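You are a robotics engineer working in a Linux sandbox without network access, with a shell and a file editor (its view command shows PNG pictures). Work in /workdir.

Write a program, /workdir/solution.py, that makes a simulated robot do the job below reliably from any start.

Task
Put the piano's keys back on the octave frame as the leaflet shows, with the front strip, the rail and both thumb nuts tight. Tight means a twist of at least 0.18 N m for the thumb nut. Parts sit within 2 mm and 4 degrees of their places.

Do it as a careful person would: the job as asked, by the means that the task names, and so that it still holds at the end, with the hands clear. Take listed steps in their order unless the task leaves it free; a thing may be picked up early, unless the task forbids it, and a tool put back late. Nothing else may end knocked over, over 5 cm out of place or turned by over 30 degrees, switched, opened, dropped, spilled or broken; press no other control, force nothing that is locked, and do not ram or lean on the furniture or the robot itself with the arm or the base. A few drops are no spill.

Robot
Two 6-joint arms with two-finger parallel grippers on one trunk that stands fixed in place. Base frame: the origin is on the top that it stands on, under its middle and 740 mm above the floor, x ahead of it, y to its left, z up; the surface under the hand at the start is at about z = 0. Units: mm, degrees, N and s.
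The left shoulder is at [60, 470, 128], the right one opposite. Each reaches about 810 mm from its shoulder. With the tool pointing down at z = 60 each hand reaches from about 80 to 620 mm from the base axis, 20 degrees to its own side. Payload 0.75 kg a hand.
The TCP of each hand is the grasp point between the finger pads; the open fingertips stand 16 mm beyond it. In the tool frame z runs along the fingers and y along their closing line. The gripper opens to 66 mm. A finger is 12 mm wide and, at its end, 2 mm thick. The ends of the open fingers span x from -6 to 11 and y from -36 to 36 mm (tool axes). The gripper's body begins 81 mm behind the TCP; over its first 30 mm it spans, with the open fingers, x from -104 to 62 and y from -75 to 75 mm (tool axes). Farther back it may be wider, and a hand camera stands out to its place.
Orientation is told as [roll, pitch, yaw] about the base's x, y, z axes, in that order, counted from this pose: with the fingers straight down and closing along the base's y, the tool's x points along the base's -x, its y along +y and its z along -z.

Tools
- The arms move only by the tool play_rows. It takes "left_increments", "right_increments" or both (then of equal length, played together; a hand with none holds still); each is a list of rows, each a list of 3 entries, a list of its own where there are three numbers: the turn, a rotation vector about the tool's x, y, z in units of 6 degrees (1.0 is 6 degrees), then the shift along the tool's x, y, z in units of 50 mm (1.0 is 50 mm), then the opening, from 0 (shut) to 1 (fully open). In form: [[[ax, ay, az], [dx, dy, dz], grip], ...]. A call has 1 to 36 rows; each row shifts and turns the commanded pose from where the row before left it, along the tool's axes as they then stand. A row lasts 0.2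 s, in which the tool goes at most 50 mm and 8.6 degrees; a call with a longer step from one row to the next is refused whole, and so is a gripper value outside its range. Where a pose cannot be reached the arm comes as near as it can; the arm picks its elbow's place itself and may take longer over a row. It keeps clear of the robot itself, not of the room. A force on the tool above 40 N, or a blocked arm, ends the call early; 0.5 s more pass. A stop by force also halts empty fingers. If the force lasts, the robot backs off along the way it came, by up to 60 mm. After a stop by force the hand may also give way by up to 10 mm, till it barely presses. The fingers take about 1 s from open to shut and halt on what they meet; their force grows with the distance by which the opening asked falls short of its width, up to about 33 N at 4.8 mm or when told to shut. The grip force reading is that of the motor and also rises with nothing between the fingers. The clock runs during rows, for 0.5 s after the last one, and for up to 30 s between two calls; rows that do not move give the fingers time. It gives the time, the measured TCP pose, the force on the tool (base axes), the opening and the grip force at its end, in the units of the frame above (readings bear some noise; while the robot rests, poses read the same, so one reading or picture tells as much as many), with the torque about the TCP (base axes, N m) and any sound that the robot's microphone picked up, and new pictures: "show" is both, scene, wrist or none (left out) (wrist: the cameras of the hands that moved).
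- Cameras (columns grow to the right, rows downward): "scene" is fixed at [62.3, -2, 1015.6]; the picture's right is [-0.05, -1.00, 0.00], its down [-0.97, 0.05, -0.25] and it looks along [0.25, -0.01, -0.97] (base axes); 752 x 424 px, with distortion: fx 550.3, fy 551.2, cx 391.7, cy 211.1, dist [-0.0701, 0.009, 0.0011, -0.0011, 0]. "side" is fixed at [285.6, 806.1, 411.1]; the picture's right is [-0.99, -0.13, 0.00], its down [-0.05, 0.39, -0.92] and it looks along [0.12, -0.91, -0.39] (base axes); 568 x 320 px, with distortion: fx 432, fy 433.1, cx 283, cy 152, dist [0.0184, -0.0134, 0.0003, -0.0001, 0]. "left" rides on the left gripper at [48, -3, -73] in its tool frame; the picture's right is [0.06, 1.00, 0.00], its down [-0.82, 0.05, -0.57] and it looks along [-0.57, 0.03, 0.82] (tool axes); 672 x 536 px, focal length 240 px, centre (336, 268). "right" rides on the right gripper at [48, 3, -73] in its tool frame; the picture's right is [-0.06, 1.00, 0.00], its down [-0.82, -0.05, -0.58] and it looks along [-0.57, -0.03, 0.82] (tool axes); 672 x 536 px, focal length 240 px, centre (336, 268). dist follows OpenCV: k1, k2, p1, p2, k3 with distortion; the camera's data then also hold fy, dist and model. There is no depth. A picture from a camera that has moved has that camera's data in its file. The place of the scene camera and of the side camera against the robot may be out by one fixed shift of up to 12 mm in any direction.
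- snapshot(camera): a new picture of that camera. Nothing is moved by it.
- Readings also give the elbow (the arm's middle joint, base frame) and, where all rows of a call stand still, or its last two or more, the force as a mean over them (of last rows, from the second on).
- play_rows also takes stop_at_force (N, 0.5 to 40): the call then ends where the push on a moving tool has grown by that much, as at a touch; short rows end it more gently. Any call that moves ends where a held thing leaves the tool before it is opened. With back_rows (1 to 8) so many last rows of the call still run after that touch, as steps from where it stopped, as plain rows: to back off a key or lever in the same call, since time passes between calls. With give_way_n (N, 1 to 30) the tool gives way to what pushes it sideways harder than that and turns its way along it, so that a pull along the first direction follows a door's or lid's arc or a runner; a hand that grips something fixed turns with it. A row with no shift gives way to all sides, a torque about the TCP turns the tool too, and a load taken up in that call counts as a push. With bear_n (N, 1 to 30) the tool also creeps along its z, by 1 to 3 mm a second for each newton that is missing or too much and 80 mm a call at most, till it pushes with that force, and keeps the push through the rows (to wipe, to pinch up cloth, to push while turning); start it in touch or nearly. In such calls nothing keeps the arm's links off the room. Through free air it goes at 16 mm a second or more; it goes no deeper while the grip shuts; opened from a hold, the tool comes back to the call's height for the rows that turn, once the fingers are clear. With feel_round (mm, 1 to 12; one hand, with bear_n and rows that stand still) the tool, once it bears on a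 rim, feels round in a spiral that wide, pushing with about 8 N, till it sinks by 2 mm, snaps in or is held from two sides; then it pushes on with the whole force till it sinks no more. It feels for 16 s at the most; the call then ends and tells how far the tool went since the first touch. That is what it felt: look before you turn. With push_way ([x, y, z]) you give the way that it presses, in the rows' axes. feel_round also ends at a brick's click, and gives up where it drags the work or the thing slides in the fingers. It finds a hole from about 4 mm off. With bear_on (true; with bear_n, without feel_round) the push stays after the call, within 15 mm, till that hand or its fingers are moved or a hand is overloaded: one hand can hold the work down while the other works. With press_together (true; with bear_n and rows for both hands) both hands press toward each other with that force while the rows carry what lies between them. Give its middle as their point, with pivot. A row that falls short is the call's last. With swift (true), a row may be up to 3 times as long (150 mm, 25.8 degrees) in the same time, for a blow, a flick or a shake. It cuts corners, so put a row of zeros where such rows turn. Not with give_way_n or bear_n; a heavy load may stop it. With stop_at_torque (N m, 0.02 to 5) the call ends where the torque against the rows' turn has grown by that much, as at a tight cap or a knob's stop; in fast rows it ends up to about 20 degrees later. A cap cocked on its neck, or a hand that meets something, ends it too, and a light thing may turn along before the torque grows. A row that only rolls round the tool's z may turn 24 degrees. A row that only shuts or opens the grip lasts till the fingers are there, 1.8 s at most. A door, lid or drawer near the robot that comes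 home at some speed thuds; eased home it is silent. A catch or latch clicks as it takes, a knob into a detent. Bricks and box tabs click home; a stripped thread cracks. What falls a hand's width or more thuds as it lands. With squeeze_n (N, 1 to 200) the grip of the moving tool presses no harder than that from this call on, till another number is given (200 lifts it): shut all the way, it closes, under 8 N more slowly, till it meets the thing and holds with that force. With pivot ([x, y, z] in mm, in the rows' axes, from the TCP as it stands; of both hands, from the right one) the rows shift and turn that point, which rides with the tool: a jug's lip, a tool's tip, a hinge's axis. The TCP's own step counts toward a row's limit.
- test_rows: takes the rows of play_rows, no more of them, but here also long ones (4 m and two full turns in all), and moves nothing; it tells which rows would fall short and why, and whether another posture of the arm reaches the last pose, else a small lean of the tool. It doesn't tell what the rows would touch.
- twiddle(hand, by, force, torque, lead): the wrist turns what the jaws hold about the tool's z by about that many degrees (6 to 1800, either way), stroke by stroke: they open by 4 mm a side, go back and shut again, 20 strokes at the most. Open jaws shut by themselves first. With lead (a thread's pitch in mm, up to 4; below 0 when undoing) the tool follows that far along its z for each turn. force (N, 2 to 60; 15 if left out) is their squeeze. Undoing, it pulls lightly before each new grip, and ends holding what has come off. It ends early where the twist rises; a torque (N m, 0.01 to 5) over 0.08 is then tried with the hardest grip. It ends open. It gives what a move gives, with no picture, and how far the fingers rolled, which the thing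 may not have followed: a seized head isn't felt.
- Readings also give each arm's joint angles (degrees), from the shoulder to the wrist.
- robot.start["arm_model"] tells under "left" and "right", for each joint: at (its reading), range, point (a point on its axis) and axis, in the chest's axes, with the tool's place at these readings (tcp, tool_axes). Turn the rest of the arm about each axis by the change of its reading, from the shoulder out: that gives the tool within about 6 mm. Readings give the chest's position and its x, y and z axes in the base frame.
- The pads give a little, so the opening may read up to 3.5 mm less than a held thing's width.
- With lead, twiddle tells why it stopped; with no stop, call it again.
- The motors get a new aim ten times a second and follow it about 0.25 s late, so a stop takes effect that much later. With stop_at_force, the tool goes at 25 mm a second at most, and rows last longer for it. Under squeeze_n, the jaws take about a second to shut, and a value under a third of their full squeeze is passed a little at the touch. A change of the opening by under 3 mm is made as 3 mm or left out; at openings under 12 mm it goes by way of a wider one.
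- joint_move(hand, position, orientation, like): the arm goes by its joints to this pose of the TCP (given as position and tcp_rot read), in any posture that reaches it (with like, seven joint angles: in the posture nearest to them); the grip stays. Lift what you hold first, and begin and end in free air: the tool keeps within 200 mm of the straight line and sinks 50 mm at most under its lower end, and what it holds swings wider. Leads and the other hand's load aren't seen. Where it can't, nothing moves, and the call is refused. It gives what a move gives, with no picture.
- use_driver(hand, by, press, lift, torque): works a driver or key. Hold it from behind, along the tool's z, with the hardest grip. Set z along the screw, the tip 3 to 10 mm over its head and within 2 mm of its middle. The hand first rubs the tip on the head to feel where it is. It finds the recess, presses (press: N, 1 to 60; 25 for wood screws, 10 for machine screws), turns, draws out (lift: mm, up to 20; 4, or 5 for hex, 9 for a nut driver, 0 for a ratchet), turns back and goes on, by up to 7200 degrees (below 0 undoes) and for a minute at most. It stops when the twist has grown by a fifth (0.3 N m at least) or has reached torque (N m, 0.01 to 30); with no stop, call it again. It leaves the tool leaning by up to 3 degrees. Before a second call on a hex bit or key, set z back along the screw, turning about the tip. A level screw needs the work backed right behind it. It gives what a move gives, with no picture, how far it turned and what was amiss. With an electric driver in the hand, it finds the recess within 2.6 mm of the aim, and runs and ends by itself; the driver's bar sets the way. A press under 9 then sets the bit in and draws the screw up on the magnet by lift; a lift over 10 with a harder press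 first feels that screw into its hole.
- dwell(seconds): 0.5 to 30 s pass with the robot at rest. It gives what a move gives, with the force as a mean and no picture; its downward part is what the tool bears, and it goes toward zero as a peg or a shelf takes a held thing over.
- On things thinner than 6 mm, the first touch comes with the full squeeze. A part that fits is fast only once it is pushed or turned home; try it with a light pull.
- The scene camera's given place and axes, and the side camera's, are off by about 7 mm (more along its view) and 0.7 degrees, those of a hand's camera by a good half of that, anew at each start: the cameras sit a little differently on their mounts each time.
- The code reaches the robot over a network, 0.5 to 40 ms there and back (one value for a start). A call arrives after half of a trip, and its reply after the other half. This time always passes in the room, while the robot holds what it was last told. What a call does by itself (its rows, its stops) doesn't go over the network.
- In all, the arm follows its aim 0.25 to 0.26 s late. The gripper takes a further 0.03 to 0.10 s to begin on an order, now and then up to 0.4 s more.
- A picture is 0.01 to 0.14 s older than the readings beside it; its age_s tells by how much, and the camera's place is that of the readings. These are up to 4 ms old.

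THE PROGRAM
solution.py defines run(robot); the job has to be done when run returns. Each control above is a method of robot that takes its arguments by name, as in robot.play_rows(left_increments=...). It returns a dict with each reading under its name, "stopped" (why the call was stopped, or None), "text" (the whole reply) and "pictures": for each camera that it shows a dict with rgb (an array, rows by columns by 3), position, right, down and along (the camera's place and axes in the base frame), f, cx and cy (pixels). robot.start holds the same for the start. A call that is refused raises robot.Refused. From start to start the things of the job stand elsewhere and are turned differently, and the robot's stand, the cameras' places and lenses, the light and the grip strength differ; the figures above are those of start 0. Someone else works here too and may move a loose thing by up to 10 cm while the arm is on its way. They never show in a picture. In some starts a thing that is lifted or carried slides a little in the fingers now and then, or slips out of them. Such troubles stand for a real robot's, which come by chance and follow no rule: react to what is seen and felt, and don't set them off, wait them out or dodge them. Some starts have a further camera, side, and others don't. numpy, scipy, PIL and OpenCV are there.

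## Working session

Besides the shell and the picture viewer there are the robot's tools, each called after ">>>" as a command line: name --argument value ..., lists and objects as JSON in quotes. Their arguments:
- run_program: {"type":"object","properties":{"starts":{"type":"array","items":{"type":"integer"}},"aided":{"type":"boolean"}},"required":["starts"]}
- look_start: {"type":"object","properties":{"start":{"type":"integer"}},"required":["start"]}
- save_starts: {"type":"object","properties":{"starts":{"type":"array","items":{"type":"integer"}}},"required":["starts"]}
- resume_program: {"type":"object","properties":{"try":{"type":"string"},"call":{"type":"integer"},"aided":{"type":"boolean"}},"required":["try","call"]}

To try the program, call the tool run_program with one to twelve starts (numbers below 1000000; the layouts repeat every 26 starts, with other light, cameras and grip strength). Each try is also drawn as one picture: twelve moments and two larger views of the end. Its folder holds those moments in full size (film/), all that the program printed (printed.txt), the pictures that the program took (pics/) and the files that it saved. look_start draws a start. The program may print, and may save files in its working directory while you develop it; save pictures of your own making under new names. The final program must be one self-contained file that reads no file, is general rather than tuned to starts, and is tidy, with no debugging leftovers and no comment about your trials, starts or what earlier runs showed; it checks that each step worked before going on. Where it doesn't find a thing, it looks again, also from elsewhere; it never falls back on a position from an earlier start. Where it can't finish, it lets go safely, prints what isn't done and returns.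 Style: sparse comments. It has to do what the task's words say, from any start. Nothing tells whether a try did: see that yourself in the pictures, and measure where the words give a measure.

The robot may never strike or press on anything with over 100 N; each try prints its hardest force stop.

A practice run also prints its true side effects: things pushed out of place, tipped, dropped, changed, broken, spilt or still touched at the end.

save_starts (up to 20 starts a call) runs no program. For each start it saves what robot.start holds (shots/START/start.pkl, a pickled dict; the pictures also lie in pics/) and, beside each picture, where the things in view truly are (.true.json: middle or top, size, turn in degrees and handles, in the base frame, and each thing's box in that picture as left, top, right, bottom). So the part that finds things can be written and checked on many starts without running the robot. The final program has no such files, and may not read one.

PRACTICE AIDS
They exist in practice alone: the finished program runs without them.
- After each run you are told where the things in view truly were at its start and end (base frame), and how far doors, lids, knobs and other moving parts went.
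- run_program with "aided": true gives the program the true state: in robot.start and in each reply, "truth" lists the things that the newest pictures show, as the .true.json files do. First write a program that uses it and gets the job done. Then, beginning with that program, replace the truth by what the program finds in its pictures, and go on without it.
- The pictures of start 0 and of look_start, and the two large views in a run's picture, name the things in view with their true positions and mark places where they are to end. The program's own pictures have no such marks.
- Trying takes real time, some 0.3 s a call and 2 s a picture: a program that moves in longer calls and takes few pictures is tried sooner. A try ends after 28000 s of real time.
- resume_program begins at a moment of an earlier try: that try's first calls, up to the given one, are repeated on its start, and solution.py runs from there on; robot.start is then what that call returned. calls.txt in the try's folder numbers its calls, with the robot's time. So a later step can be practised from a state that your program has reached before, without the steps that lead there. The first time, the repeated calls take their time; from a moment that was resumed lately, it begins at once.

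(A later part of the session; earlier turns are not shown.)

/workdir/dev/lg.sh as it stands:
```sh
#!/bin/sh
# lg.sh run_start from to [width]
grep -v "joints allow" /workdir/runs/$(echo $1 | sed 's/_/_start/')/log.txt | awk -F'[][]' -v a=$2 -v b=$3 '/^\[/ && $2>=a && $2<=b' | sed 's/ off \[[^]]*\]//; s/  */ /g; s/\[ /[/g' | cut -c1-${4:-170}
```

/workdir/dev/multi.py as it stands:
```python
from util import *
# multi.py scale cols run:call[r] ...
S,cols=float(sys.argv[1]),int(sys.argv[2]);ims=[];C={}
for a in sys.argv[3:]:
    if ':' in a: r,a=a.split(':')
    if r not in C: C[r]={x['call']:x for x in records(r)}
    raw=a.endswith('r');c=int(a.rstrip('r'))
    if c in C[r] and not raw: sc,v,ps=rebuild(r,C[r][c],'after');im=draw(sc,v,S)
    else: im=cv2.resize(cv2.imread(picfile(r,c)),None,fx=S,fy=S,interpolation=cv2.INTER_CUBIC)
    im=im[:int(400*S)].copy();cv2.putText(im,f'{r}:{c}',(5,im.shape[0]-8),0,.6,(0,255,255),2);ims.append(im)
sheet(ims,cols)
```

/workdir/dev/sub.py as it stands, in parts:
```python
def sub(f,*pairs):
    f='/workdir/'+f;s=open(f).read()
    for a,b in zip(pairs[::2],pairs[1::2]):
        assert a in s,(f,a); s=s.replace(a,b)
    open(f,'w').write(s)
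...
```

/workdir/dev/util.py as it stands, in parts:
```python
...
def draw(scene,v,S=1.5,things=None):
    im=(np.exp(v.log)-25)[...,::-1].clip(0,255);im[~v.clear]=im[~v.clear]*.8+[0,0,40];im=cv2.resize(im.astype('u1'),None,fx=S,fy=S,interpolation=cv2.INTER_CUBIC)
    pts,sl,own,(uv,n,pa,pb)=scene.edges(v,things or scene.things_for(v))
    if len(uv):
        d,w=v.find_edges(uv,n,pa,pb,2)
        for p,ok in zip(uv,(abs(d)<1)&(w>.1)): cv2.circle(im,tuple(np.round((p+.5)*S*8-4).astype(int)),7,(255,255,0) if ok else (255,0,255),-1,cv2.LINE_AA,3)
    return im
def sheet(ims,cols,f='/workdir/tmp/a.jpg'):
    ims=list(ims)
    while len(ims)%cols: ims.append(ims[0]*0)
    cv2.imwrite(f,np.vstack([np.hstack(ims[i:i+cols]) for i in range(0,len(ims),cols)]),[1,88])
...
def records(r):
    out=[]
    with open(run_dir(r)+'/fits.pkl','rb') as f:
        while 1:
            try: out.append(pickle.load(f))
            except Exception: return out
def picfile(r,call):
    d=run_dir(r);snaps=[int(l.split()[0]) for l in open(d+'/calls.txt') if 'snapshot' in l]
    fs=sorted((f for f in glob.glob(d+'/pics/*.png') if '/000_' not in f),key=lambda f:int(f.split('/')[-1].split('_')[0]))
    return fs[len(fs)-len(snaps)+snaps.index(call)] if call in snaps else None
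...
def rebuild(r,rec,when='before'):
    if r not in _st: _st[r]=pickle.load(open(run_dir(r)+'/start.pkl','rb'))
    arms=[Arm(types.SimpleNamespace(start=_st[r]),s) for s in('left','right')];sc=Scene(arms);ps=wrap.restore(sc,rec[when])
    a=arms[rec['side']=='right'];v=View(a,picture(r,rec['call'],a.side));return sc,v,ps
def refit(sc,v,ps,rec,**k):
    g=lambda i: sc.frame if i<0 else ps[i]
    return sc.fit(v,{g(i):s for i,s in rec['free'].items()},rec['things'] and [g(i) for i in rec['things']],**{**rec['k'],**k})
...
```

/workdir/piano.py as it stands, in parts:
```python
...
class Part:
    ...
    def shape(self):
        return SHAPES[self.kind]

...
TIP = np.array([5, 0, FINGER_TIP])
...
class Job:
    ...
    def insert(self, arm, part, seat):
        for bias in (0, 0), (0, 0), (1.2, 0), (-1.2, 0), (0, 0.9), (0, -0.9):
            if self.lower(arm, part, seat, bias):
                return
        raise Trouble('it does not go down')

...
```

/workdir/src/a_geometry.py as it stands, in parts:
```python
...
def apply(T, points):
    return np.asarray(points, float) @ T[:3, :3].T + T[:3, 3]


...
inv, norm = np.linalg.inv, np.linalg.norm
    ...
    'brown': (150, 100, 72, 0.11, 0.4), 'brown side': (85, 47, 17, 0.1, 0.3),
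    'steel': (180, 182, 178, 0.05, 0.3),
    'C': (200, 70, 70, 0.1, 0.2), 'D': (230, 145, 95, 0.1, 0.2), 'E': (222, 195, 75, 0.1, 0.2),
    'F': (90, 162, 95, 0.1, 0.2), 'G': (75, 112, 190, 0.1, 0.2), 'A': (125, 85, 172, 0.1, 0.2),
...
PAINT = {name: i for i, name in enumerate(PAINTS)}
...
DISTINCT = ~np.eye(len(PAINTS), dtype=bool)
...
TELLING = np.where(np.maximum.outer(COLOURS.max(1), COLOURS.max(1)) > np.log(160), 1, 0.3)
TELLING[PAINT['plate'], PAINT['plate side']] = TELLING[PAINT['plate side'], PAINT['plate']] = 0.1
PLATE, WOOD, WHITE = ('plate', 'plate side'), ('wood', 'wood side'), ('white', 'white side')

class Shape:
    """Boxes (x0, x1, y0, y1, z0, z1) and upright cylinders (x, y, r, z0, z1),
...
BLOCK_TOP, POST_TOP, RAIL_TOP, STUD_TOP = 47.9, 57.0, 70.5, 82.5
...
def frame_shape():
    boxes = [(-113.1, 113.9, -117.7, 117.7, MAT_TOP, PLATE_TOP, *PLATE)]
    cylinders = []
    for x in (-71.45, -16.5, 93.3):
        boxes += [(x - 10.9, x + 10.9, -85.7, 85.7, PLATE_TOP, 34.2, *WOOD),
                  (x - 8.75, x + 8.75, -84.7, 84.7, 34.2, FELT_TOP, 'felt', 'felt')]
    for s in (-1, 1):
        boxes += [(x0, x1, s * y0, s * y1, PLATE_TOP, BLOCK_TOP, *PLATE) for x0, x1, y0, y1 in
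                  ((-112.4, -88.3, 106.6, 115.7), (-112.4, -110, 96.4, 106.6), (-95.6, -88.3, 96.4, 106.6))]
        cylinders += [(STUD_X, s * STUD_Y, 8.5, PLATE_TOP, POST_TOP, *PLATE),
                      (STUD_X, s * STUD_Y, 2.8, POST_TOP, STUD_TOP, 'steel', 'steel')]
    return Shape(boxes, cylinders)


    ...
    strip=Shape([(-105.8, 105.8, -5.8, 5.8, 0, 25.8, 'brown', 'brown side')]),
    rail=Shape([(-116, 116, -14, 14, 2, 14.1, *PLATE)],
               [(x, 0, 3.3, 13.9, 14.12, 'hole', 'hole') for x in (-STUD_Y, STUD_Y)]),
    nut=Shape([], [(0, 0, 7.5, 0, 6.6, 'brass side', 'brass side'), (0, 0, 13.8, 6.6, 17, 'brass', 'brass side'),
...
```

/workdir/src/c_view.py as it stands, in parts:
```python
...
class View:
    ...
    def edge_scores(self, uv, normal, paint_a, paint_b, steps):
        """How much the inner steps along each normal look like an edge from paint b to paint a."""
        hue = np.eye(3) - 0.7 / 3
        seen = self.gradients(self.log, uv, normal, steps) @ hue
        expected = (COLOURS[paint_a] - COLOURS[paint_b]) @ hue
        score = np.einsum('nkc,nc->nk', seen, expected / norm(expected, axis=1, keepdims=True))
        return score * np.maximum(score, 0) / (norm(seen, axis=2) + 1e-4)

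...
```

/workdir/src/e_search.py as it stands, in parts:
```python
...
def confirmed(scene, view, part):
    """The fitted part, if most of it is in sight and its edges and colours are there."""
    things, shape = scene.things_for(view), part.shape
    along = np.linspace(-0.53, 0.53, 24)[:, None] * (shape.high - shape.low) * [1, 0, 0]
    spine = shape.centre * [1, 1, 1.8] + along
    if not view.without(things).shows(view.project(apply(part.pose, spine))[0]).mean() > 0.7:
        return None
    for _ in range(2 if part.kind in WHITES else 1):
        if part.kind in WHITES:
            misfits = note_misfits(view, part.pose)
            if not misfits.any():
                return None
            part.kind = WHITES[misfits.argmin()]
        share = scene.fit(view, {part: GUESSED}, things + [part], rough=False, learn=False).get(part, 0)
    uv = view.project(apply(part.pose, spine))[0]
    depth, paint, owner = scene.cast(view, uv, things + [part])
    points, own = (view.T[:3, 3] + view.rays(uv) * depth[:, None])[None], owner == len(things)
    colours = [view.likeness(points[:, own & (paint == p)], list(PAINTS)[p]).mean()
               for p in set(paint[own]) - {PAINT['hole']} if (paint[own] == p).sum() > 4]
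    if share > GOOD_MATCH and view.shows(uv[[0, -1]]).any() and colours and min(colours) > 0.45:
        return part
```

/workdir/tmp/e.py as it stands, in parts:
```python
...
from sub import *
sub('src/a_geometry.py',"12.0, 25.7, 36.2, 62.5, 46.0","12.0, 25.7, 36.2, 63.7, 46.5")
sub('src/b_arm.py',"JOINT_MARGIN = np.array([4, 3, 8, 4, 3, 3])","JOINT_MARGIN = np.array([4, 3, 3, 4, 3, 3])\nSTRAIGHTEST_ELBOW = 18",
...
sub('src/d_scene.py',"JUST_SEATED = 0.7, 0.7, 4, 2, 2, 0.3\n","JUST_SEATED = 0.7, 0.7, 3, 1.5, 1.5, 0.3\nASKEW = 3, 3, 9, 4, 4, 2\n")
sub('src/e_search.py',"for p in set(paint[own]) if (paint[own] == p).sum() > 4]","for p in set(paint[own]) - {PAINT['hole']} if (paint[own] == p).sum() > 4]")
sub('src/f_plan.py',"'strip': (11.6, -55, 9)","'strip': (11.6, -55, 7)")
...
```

```bash
cd /workdir; python dev/multi.py 1.25 2 025_106:431 458 494 025_121:506 680 025_109:500
```

```text
(no output)
```

View /workdir/tmp/a.jpg

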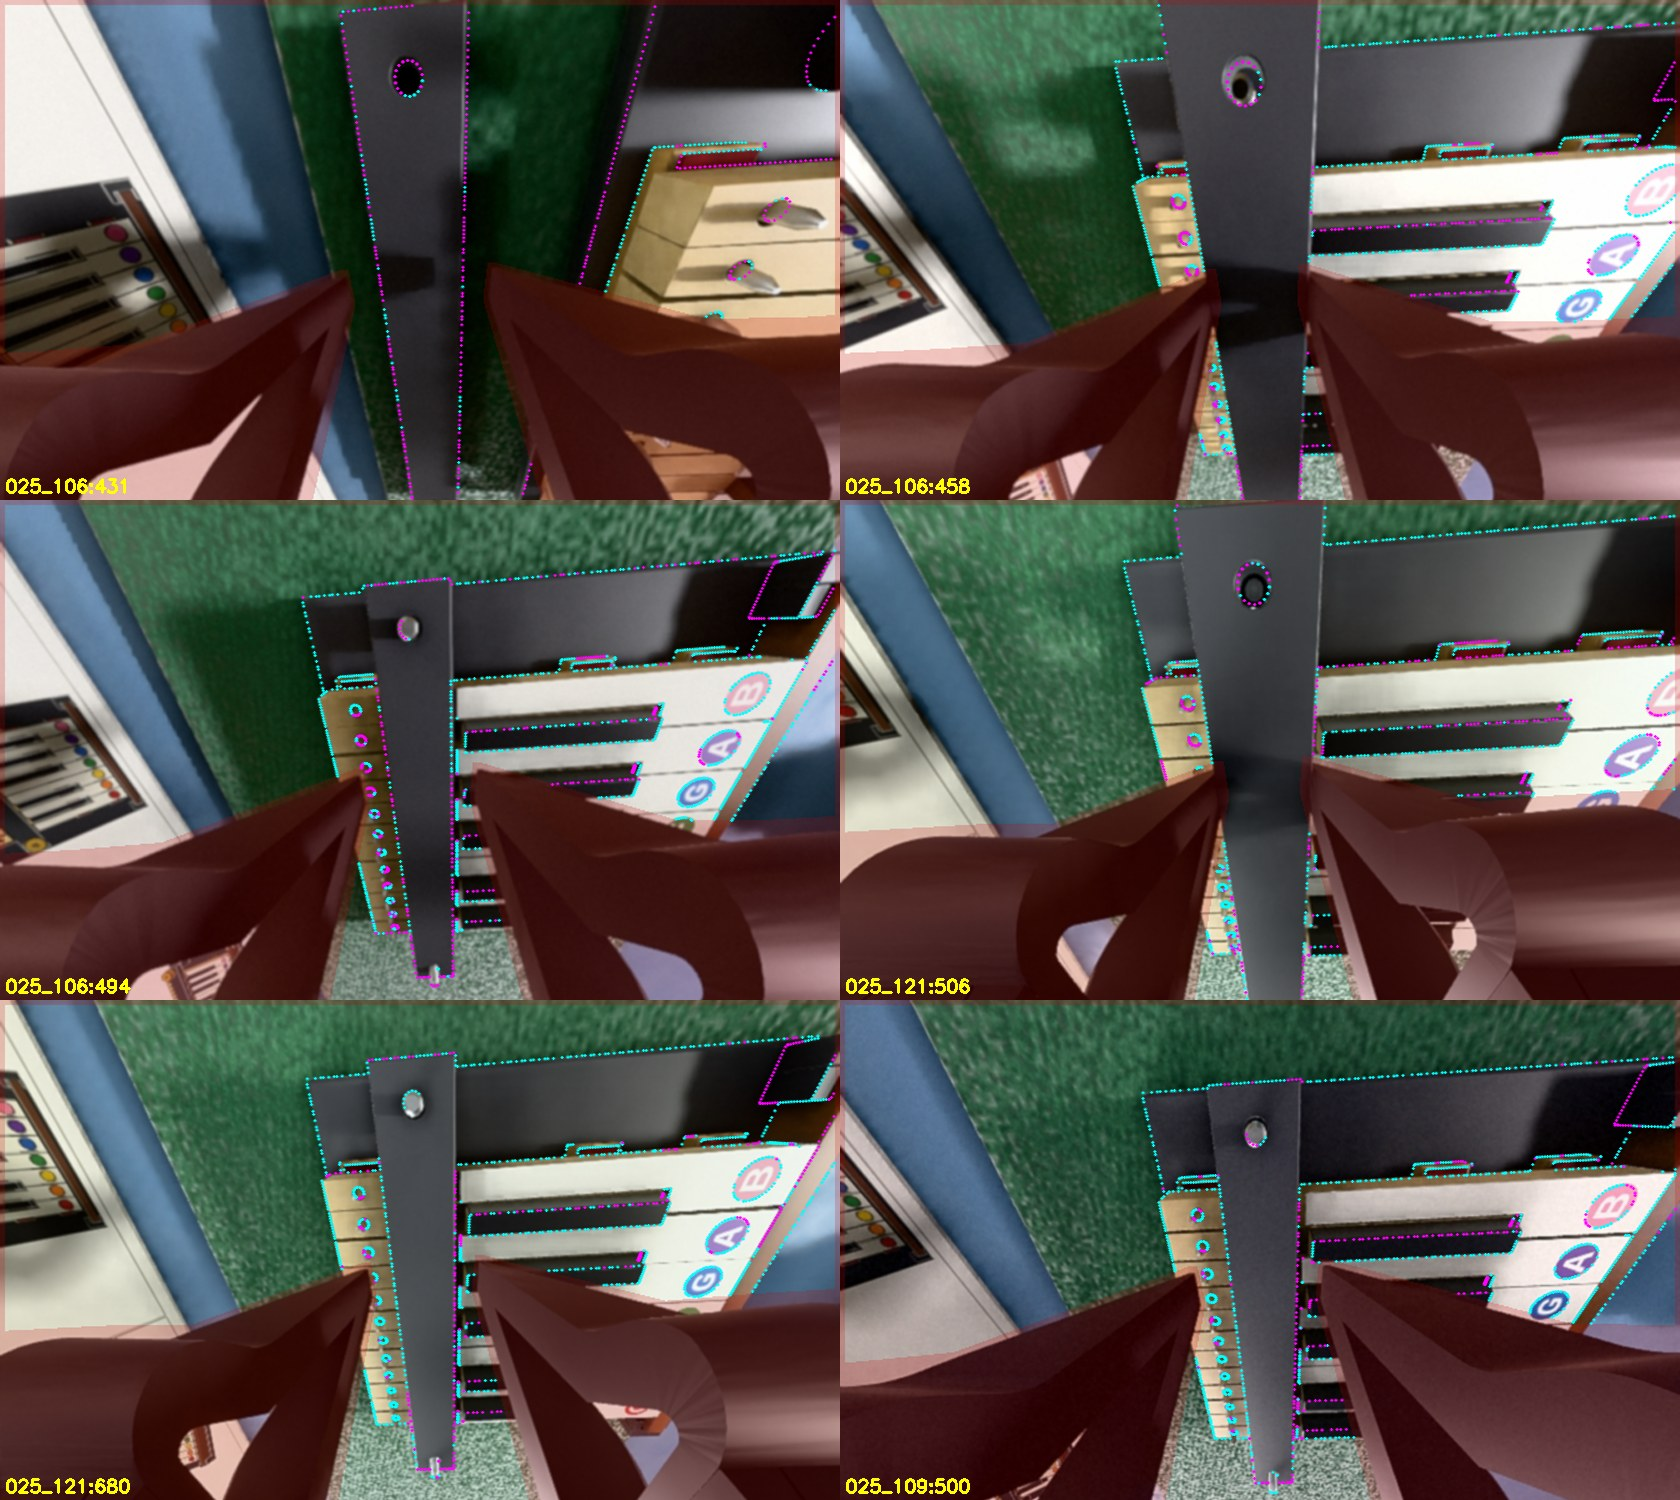

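```bash
cd /workdir; cat > dev/mz.py <<'E'
from util import *
# mz.py S x0 y0 x1 y1 cols run:call[r][f] ...   (f: refit with current code)
S=float(sys.argv[1]);x0,y0,x1,y1=[int(int(v)*S) for v in sys.argv[2:6]];cols=int(sys.argv[6]);ims=[];C={}
for a in sys.argv[7:]:
    if ':' in a: r,a=a.split(':')
    if r not in C: C[r]={x['call']:x for x in records(r)}
    c=int(a.rstrip('rf'))
    if c in C[r] and 'r' not in a:
        sc,v,ps=rebuild(r,C[r][c],'before' if 'f' in a else 'after')
        if 'f' in a:
            piano.GOOD_MATCH=.2;m=refit(sc,v,ps,C[r][c]);print(r,c,round(m.get(sc.frame,0),2),[(ps[i].kind,round(m.get(ps[i],0),2),ps[i].place[:3,3]) for i in C[r][c]['free'] if i>=0])
        im=draw(sc,v,S)
    else: im=cv2.resize(cv2.imread(picfile(r,c)),None,fx=S,fy=S,interpolation=cv2.INTER_CUBIC)
    im=(255*(im[y0:y1,x0:x1]/255)**.7).astype('u1');cv2.putText(im,f'{r}:{c}',(5,im.shape[0]-8),0,.6,(0,255,255),2);ims.append(im)
sheet(ims,cols)
E
python dev/mz.py 3.5 260 0 400 230 4 025_106:431f 458f 494f 025_121:506f 680f 025_109:500f 025_109:490f 025_116:523f
```

```text
025_106 431 0.69 [('rail', np.float64(0.56), array([466.45, -20.16,  11.99]))]
025_106 458 0.82 [('rail', np.float64(0.51), array([-52.48,  -0.12,  20.14]))]
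025_106 494 0.78 [('rail', np.float64(0.46), array([65.70,  0.37, 56.56]))]
025_121 506 0.85 [('rail', np.float64(0.57), array([-51.79,  -0.32,  19.08]))]
025_121 680 0.92 [('rail', np.float64(0.49), array([65.99,  0.28, 56.12]))]
025_109 500 0.87 [('rail', np.float64(0.5), array([66.20, -0.03, 55.92]))]
025_109 490 0.84 [('rail', np.float64(0.71), array([-63.60,  -0.68,  19.94]))]
025_116 523 0.81 [('rail', np.float64(0.48), array([65.74,  0.55, 55.75]))]
```

View /workdir/tmp/a.jpg

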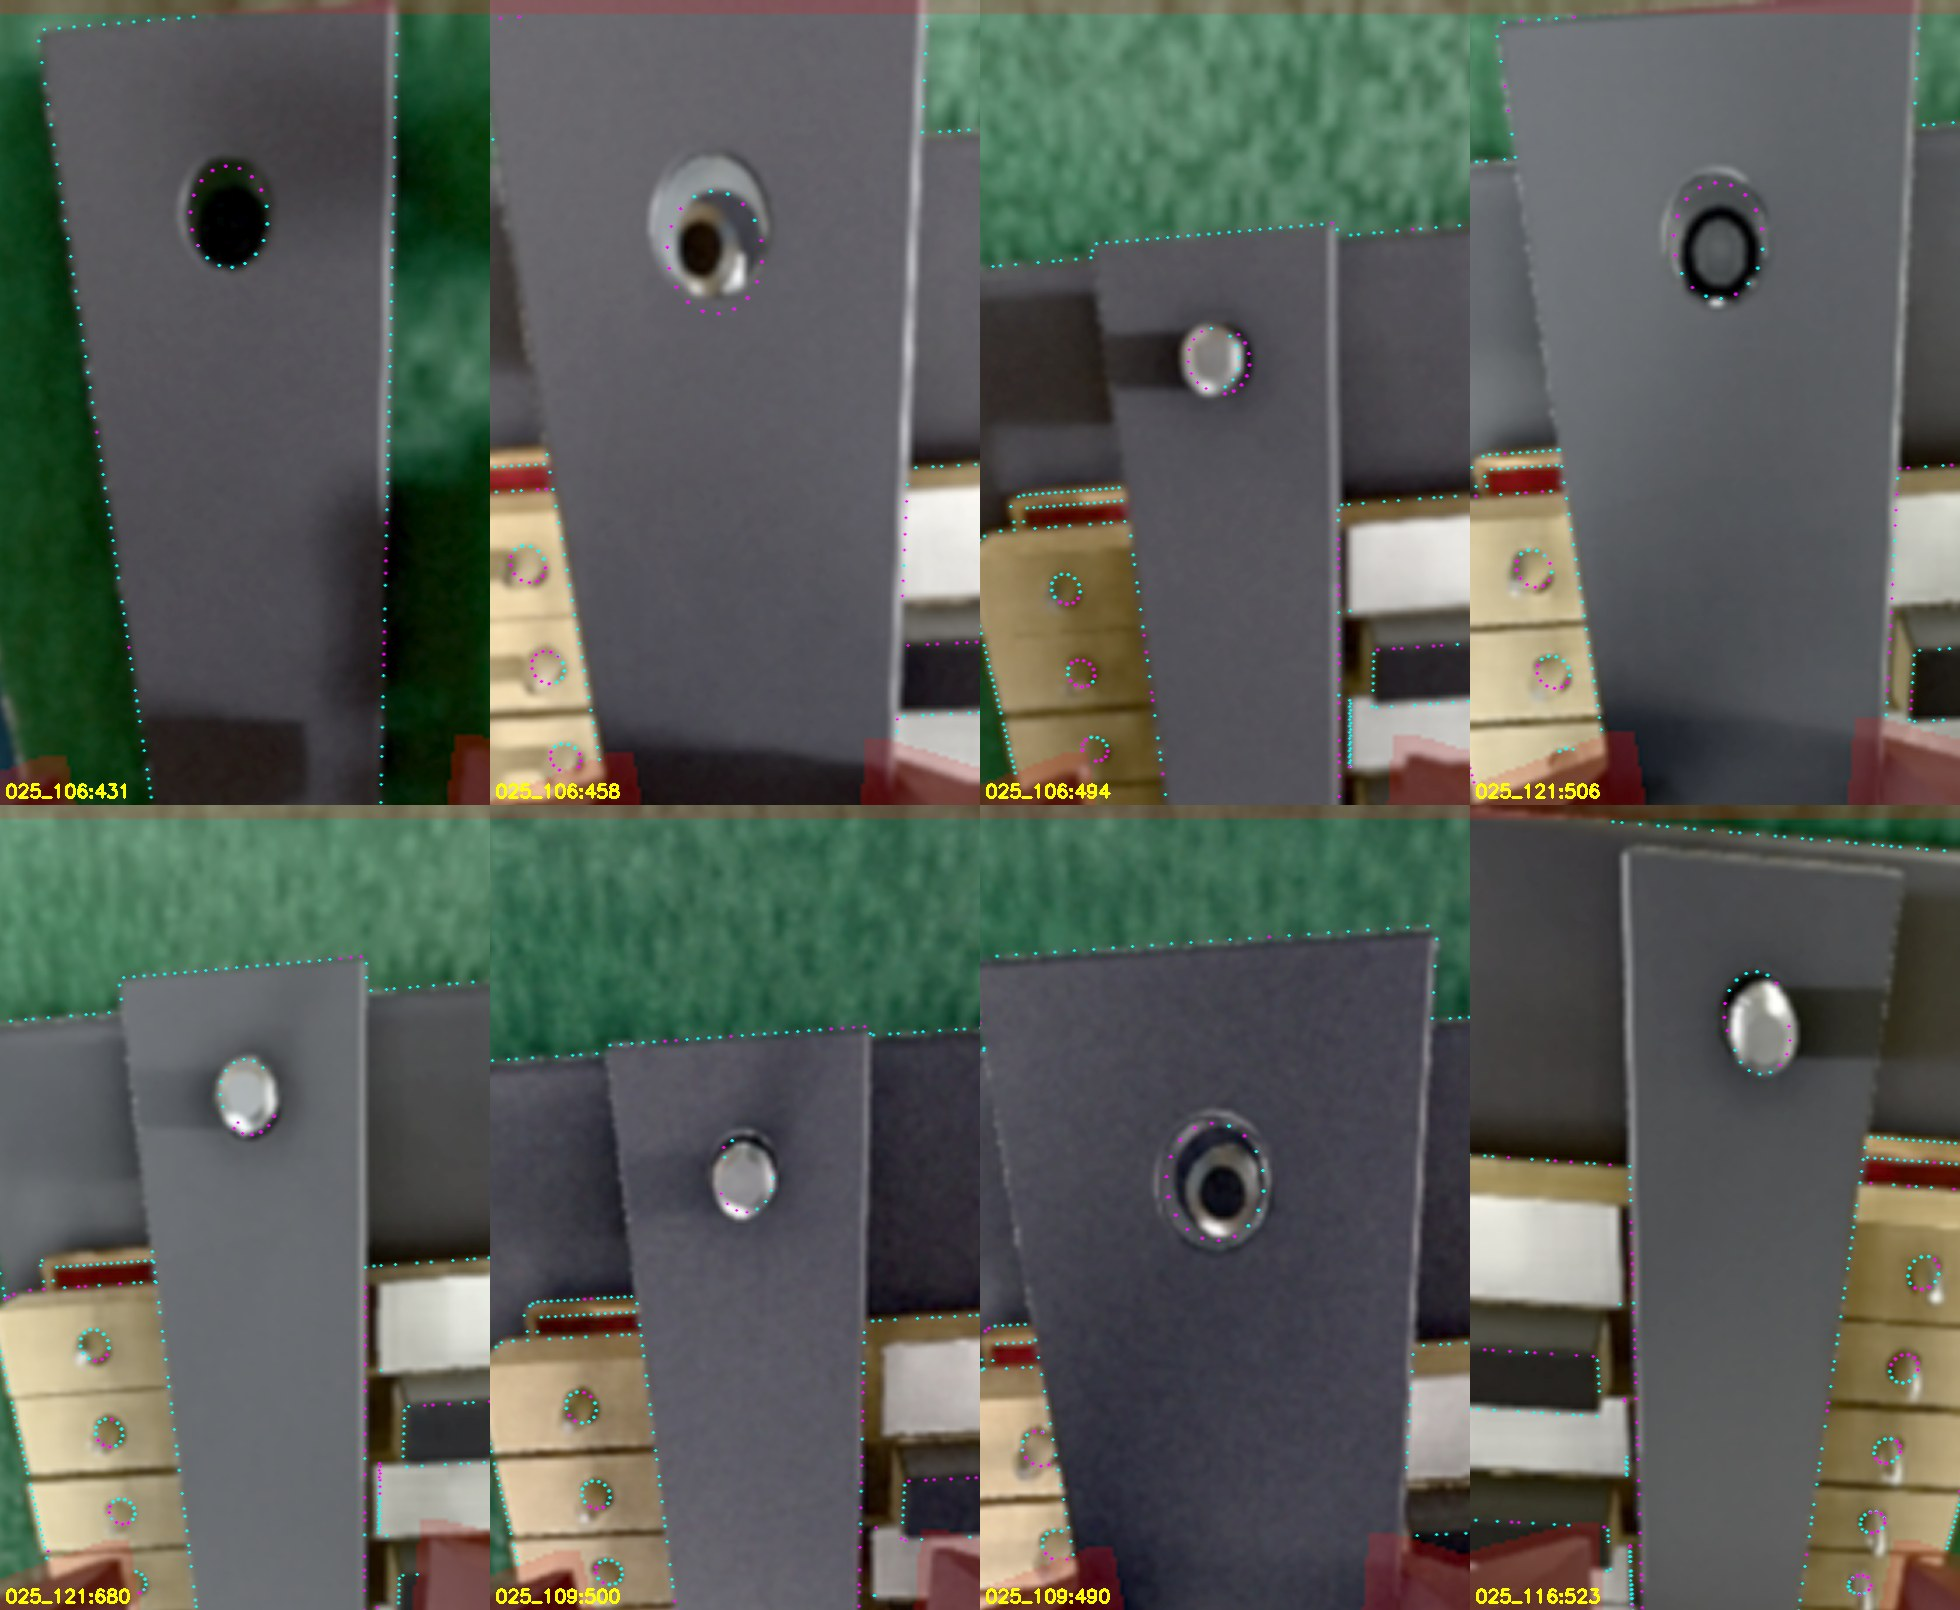

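```bash
cd /workdir; cat dev/replay.py; python - <<'E'
import sys;sys.path.insert(0,'dev')
from sub import *
sub('src/a_geometry.py',"    'steel': (180, 182, 178, 0.05, 0.3),\n","    'steel': (180, 182, 178, 0.05, 0.3), 'rail': (80, 77, 81, 0.06, 0.45), 'bore': (45, 45, 45, 0.1, 0.4),\n",
"PLATE, WOOD, WHITE =","""# Gloss and shade can turn the contrast of these edges either way.
EITHER_WAY = np.zeros_like(DISTINCT)
for name in 'bore', 'plate', 'wood', 'wood side', 'black':
    EITHER_WAY[PAINT['rail'], PAINT[name]] = EITHER_WAY[PAINT[name], PAINT['rail']] = True
PLATE, WOOD, WHITE =""",
"""    rail=Shape([(-116, 116, -14, 14, 2, 14.1, *PLATE)],
               [(x, 0, 3.3, 13.9, 14.12, 'hole', 'hole') for""","""    rail=Shape([(-116, 116, -14, 14, 2, 14.1, 'rail', 'plate side')],
               [(x, 0, 3.8, 13.9, 14.12, 'bore', 'bore') for""",
"TELLING[PAINT['plate'], PAINT['plate side']] = TELLING[PAINT['plate side'], PAINT['plate']] = 0.1",
"for name in 'plate', 'rail':\n    TELLING[PAINT[name], PAINT['plate side']] = TELLING[PAINT['plate side'], PAINT[name]] = 0.1",
"2.8, POST_TOP, STUD_TOP","3, POST_TOP, STUD_TOP")
sub('src/c_view.py',"        return score * np.maximum(score, 0) / (norm(seen, axis=2) + 1e-4)",
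"        size = norm(seen, axis=2) + 1e-4\n        return np.where(EITHER_WAY[paint_a, paint_b, None], size, score * np.maximum(score, 0) / size)")
sub('src/e_search.py',"- {PAINT['hole']}","- {PAINT['hole'], PAINT['bore']}")
E
./build.sh
cat > dev/t18.py <<'E'
from util import *
import collections
kind=sys.argv[1];piano.GOOD_MATCH=0.3;out=collections.defaultdict(list)
for r in [a for a in sys.argv[2:] if a[0]!='-']:
    R={}
    for rec in records(r): R.setdefault(rec['call'],rec)
    s=''
    for c,rec in R.items():
        fr=[i for i in rec['free'] if i>=0 and rec['before']['parts'][i][0]==kind]
        if not fr: continue
        i=fr[0];k,T,car=rec['before']['parts'][i];cat='loose' if car is None else 'seat' if car=='frame' else 'held'
        sc,v,ps=rebuild(r,rec);m=refit(sc,v,ps,rec);p=ps[i];out[cat].append(m.get(p,0))
        x=apply(inv(p.pose)@v.arm.pose,TIP)[0] if cat!='seat' else p.place[2,3]
        s+=f' {c}{cat[0]}:{100*rec["match"].get(i,0):.0f}>{100*m.get(p,0):.0f}({x:.1f})'
    if '-v' in sys.argv: print(r,s,flush=True)
for k in out: print(k,len(out[k]),np.percentile(out[k],[0,5,10,50,90]))
E
time python dev/t18.py rail 025_106 025_109 025_116 025_121 022_62 022_52 -v
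```

```text
"""replay.py kinds run...: refits each pick+insert episode with the present code; prints offsets from the seat"""
from util import *
np.set_printoptions(precision=1,suppress=True,linewidth=220,floatmode='fixed',sign=' ')
kinds=sys.argv[1].replace('white',','.join(WHITES)).split(',');verbose='-v' in sys.argv
for r in [a for a in sys.argv[2:] if a[0]!='-']:
    R=records(r);R=[x for i,x in enumerate(R) if i==0 or x['call']!=R[i-1]['call']]
    held=lambda x: next((i for i,p in enumerate(x['before']['parts']) if p[2]==x['side']),None)
    for n in range(3,len(R)):
        i=held(R[n])
        if i is None or held(R[n-1]) is not None or R[n]['before']['parts'][i][0] not in kinds: continue
        sc,v,ps=rebuild(r,R[n-3]);arm=v.arm;T=R[n-1]['after']['parts'][i][1];p=min(ps,key=lambda p:norm(p.centre-apply(T,SHAPES[R[n]['before']['parts'][i][0]].centre)));out=[]
        for k,x in enumerate(R[n-3:]):
            if k>3 and held(x) is None: break
            if k==3:
                p.attach(arm);across=p.place[:3,1]*np.sign(p.place[1,1]);p.place=nudged(p.place,np.r_[0,0,0,np.degrees(np.cross(across,[0,1,0]))],TIP);p.place[1,3]=0;first=apply(inv(p.place),TIP)
            a=x['before']['arms'][arm.side=='right'];arm.gap,arm.q=a['gap'],a['q'];v=View(arm,picture(r,x['call'],arm.side))
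            m=sc.fit(v,{p:[(8,8,.1,.05,.05,4),LYING,LYING,JUST_TAKEN,HELD][min(k,4)]},rough=k<4)
            if k<3: continue
            seat=min((T for _,kd,s in seats() if kd==p.kind for T in alike(kd,s)),key=lambda T:norm(sc.frame.pose@T-p.pose));marks=gates(p.kind)[[0,-1],:1]*[1,0,0]
            off=apply(inv(sc.frame.pose@seat)@p.pose,marks)-marks;out.append(np.r_[off.ravel(),m.get(sc.frame,0)*100,m.get(p,0)*100])
            if verbose: print('  ',x['call'],out[-1],apply(inv(p.place),TIP),angles(p.place@DOWN))
            if '-d%d'%x['call'] in sys.argv: sheet([draw(sc,v,2.5)],1)
        o=np.array(out);lim=gates(p.kind)[0,1]-4;e=o[(o[:,2]<lim)&(abs(o[:,0])<9)]
        print(r,R[n]['call'],arm.side[0],p.kind,'engaged',e[:,[0,1,4]].mean(0) if len(e) else None,len(e),'minmatch',o[:,6:].min(0),'hand',first,apply(inv(p.place),TIP),angles(p.place@DOWN),flush=True)
025_106  429l:66>72(-53.7) 431l:56>80(-53.5) 443l:66>77(-53.4) 445l:68>82(-53.1) 447l:70>73(-54.2) 450h:75>71(-60.4) 452h:72>70(-57.9) 454h:70>76(-57.9) 456h:74>76(-56.3) 458h:43>48(-56.2) 467l:77>84(-64.6) 469l:71>81(-63.8) 471l:71>80(-63.1) 474h:72>75(-63.2) 476h:71>84(-63.2) 478h:62>77(-63.1) 480h:82>77(-62.9) 482h:73>70(-62.9) 484h:71>73(-62.9) 486h:73>73(-62.9) 488h:71>75(-62.9) 490h:74>69(-62.9) 494s:46>81(57.0) 496s:60>80(57.2) 498l:54>61(-54.8)
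025_109  475l:92>94(-60.8) 477l:88>91(-66.4) 479l:73>88(-66.9) 481l:87>91(-65.7) 483l:79>86(-67.2) 486h:73>87(-68.6) 488h:72>83(-68.6) 490h:71>84(-68.6) 492h:69>83(-68.6) 494h:70>81(-68.6) 496h:61>82(-68.6) 500s:50>66(54.7) 502s:57>80(55.9) 504s:54>89(56.1)
025_116  498l:77>91(-52.1) 500l:78>89(-57.5) 502l:60>79(-55.4) 504l:71>88(-57.0) 506l:64>79(-56.3) 509h:77>80(-56.3) 511h:73>80(-56.4) 513h:73>81(-56.4) 515h:71>83(-56.4) 517h:73>81(-56.6) 519h:74>82(-56.6) 523s:48>59(56.3) 525s:63>61(57.1) 527l:56>61(-57.1)
025_121  479l:75>92(-48.1) 481l:72>90(-57.0) 483l:71>88(-55.4) 485l:67>91(-55.4) 487l:76>86(-54.9) 489l:70>90(-52.8) 491l:69>81(-57.3) 493l:91>95(-53.3) 495l:81>91(-54.8) 497l:71>88(-55.3) 500h:77>82(-56.8) 502h:75>76(-56.6) 504h:69>54(-56.4) 506h:53>66(-56.5) 515l:90>94(-49.4) 517l:76>87(-54.8) 519l:71>78(-54.4) 522h:83>86(-54.6) 524h:82>85(-54.3) 526h:69>73(-54.2) 528h:68>63(-53.9) 530h:62>65(-54.0) 539l:79>93(-51.0) 541l:72>89(-54.8) 543l:71>79(-53.5) 545l:80>87(-53.2) 547l:68>81(-54.2) 550h:78>84(-54.5) 552h:79>80(-54.4) 554h:71>74(-54.3) 556h:70>61(-54.1) 558h:62>65(-54.2) 560h:67>65(-54.0) 569l:89>89(-47.3) 571l:81>90(-56.0) 573l:68>79(-54.8) 575l:73>92(-55.6) 577l:75>83(-56.0) 580h:81>84(-56.2) 582h:76>76(-56.1) 584h:78>77(-55.8) 586h:67>58(-55.5) 588h:66>59(-55.5) 590h:58>66(-55.8) 599l:75>90(-49.3) 601l:74>90(-55.4) 603l:69>83(-54.2) 605l:75>91(-53.9) 607l:69>83(-54.3) 610h:85>86(-54.4) 612h:81>81(-54.2) 614h:70>58(-53.9) 616h:63>74(-54.2) 625l:85>91(-51.3) 627l:81>89(-53.7) 629l:80>83(-53.7) 632h:79>82(-54.6) 634h:79>82(-54.4) 636h:71>69(-54.3) 638h:60>75(-54.4) 647l:88>93(-48.0) 649l:79>89(-57.4) 651l:75>87(-53.9) 653l:70>91(-53.2) 655l:71>81(-53.8) 657l:72>91(-53.5) 659l:69>85(-54.0) 661l:89>90(-54.3) 663l:81>89(-54.8) 665l:76>81(-55.3) 668h:80>84(-55.3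) 670h:77>76(-54.8) 672h:75>78(-55.1) 674h:61>74(-55.1) 676h:63>78(-55.2) 680s:49>78(56.1) 682s:56>88(56.7) 684s:54>91(57.2)
022_62  19l:90>95(-51.6) 21l:90>94(-54.6) 23l:86>91(-54.3) 26h:82>77(-55.4) 28h:65>64(-55.6) 30h:64>47(-55.4) 32h:66>69(-55.4) 34h:64>43(-55.7) 36h:65>50(-55.4) 38h:62>57(-55.7) 47l:95>98(-53.7) 49l:91>97(-55.8) 51l:89>95(-52.2) 54h:81>84(-52.6) 56h:67>58(-52.3) 65l:92>97(-52.8) 67l:89>93(-56.2) 69l:88>95(-53.6) 72h:72>75(-53.2) 74h:62>68(-52.9) 76h:74>73(-52.8) 78h:64>50(-52.8) 80h:65>51(-53.7) 82h:64>66(-53.7) 84h:65>65(-53.7) 86h:71>76(-53.7) 90s:98>96(56.4)
022_52  26l:87>89(-53.4) 28l:86>85(-54.9) 30l:89>86(-52.2) 32l:89>80(-55.2) 34l:86>86(-53.3) 36l:89>82(-54.0) 38l:85>83(-54.4) 40l:93>90(-53.3) 42l:87>82(-55.1) 44l:85>83(-54.1) 46l:90>87(-55.0) 48l:86>82(-54.2) 50l:89>82(-55.0) 52l:89>82(-53.5) 54l:92>91(-54.5) 56l:90>88(-54.2) 58l:83>87(-55.0) 61h:80>73(-54.8) 63h:70>75(-54.9) 65h:85>78(-55.0) 67h:83>83(-54.9) 69h:83>82(-54.9) 71h:86>83(-54.9) 75s:94>92(56.9)
loose 87 [0.61 0.77 0.79 0.88 0.94]
held 83 [0.43 0.50 0.58 0.75 0.84]
seat 12 [0.59 0.60 0.61 0.80 0.92]
real	2m11.397s
user	3m34.077s
sys	0m3.683s
```

```bash
cd /workdir; dev/lg.sh 025_121 405 495 150 | grep -v "survey\|^\[[0-9]*\] fit . fr [0-9.]* \[" | cut -c1-150; python dev/mz.py 1 0 0 672 400 2 025_121:417 422 436 441
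```

```text
[406] fit r fr 0.82 black 0.90 hand [-80.2 0.2 21.9] [-0.0 0.6 -0.1] [301.2 -80.3 78.3] F [282.6 -18.4] 0.9 1.1s
[406] black [4.8 3.7 3.9] [0.2 -0.1 0.2 -0.6] [-0.4 -0.6 -1.2] 0 | fr 0.82 black 0.90 hand [-80.2 0.2 21.9] [-0.0 0.6 -0.1] fz 2.9
[409] check right black t=587
[410] fit r fr 0.87 black 0.88 [301.8 -79.4 122.0] F [282.6 -18.4] 0.9 2.1s
[410] black check 0.88 [[-2.0 0.2 2.2] [-1.9 0.1 3.8] [-1.9 0.1 3.6]] | fr 0.87 black 0.88 fz -3.4
[410] install strip t=587
[410] pick left strip t=587
[413] fit l fr 0.62 strip 0.81 [459.1 294.7 92.6] F [282.6 -18.3] 0.9 0.2s
[415] fit l fr 0.82 strip 0.78 [461.6 294.1 67.2] F [282.6 -18.3] 0.9 0.2s
[417] fit l fr 0.84 strip 0.75 [461.7 295.3 46.8] F [282.6 -18.3] 0.9 0.2s
[418] lower left strip (0, 0) t=602
[419] !! stopped in row 5 (left hand): the held thing left the tool; the commanded pose is now the measured one ['stopped in row 5 (left hand): the he
[419] TROUBLE in lower the left arm stopped: stopped in row 5 (left hand): the held thing left the tool; the commanded pose is now the measured one
[430] pick left strip t=638
[432] fit l fr 0.78 strip 0.81 [458.7 310.7 102.2] F [282.4 -18.7] 0.9 0.2s
[434] fit l fr 0.85 strip 0.96 [457.5 308.7 67.3] F [282.4 -18.7] 0.9 0.3s
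[436] fit l fr 0.82 strip 0.85 [457.4 310.9 46.8] F [282.4 -18.7] 0.9 0.3s
[437] lower left strip (0, 0) t=649
[438] !! stopped in row 5 (left hand): the held thing left the tool; the commanded pose is now the measured one ['stopped in row 5 (left hand): the he
[438] TROUBLE in lower the left arm stopped: stopped in row 5 (left hand): the held thing left the tool; the commanded pose is now the measured one
[449] pick left strip t=678
[451] fit l fr 0.88 strip 0.81 [456.6 317.8 101.9] F [282.3 -18.7] 0.9 0.2s
[453] fit l fr 0.77 strip 0.67 [453.6 320.5 67.0] F [282.3 -18.7] 0.9 0.3s
[455] fit l fr 0.78 strip 0.95 [454.0 321.7 46.8] F [282.2 -18.7] 0.9 0.3s
[456] lower left strip (0, 0) t=689
[458] fit l fr 0.89 strip 0.98 hand [-55.6 0.1 19.0] [-0.0 0.3 -0.2] [180.3 30.2 106.0] F [282.3 -18.6] 0.9 1.3s
[460] fit l fr 0.90 strip 0.97 hand [-55.6 0.1 19.0] [0.0 0.2 -0.2] [179.9 28.6 93.2] F [282.4 -18.6] 0.9 0.9s
[460] strip [31.2 36.5] [-0.1 0.6 3.6 2.1] [0.0 0.0 0.0] 11 | fr 0.90 strip 0.97 hand [-55.6 0.1 19.0] [0.0 0.2 -0.2] fz 2.1
[462] fit l fr 0.90 strip 0.93 hand [-55.6 0.1 19.0] [-0.0 0.3 -0.2] [179.6 28.7 82.7] F [282.5 -18.5] 0.8 0.9s
[462] strip [20.6 26.1] [-0.0 0.0 3.7 1.7] [-0.3 -0.4 -0.3] 11 | fr 0.90 strip 0.93 hand [-55.6 0.1 19.0] [-0.0 0.3 -0.2] fz 2.0
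[464] fit l fr 0.89 strip 0.99 hand [-55.6 0.1 19.0] [0.0 0.3 -0.2] [179.3 28.9 81.2] F [282.5 -18.6] 0.8 0.8s
[464] strip [19.3 24.3] [-0.4 0.0 3.3 0.1] [-0.3 -0.5 -0.7] 11 | fr 0.89 strip 0.99 hand [-55.6 0.1 19.0] [0.0 0.3 -0.2] fz 3.6
[466] fit l fr 0.90 strip 0.97 hand [-55.6 0.1 19.0] [0.0 0.3 -0.2] [179.2 29.7 80.0] F [282.4 -18.6] 0.9 0.8s
[466] strip [18.4 22.1] [-1.5 0.1 2.2 -0.1] [-0.2 0.7 0.5] 11 | fr 0.90 strip 0.97 hand [-55.6 0.1 19.0] [0.0 0.3 -0.2] fz 1.1
[468] fit l fr 0.92 strip 1.00 hand [-55.6 0.1 19.0] [0.0 0.1 -0.2] [179.3 30.6 79.9] F [282.5 -18.5] 0.9 0.9s
[468] strip [18.3 22.0] [-2.4 0.2 1.4 -0.0] [-0.6 1.1 0.5] 11 | fr 0.92 strip 1.00 hand [-55.6 0.1 19.0] [0.0 0.1 -0.2] fz 0.7
[470] fit l fr 0.89 strip 0.97 hand [-55.7 0.1 18.9] [0.0 -0.2 -0.2] [179.3 31.9 78.9] F [282.4 -18.5] 0.9 0.8s
[470] strip [17.4 20.9] [-3.7 0.3 0.0 -0.0] [-0.5 0.7 1.4] 11 | fr 0.89 strip 0.97 hand [-55.7 0.1 18.9] [0.0 -0.2 -0.2] fz 0.9
[472] fit l fr 0.91 strip 0.98 hand [-55.7 0.1 18.9] [0.0 -0.2 -0.2] [179.2 31.9 76.9] F [282.4 -18.5] 0.9 0.8s
[472] strip [15.4 18.9] [-3.7 0.3 0.1 -0.1] [-0.5 0.6 -0.6] 11 | fr 0.91 strip 0.98 hand [-55.7 0.1 18.9] [0.0 -0.2 -0.2] fz 2.1
[475] check left strip t=713
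[476] fit l fr 0.90 strip 1.00 [181.1 33.1 116.1] F [282.4 -18.5] 0.9 1.3s
[476] strip check 1.0 [[-0.2 0.2 3.2] [-0.3 -0.3 -0.1]] | fr 0.90 strip 1.00 fz -3.1
[476] install rail t=713
[476] pick right rail t=713
[479] fit r fr 0.71 rail 0.75 [453.1 -58.2 95.0] F [282.7 -18.4] 0.9 0.5s
[481] fit r fr 0.66 rail 0.72 [449.0 -67.2 54.6] F [282.8 -18.3] 0.9 0.3s
[483] fit r fr 0.66 rail 0.71 [452.9 -65.6 39.0] F [282.8 -18.3] 0.9 0.3s
[485] fit r fr 0.64 rail 0.67 [451.3 -65.4 55.4] F [282.9 -18.2] 1.0 0.3s
[487] fit r fr 0.71 rail 0.76 [451.2 -65.0 35.5] F [282.9 -18.2] 1.0 0.3s
[489] fit r fr 0.68 rail 0.70 [451.7 -62.8 57.6] F [282.9 -18.2] 1.0 0.3s
[491] fit r fr 0.71 rail 0.69 [449.6 -67.3 29.8] F [282.9 -18.2] 1.0 0.5s
[491] TROUBLE in pick the fingers do not get round it
[491] pick right rail t=737
[493] fit r fr 0.68 rail 0.91 [453.1 -63.1 88.0] F [283.0 -18.1] 1.0 0.4s
[495] fit r fr 0.68 rail 0.81 [451.1 -64.7 57.2] F [283.1 -18.1] 1.0 0.3s
```

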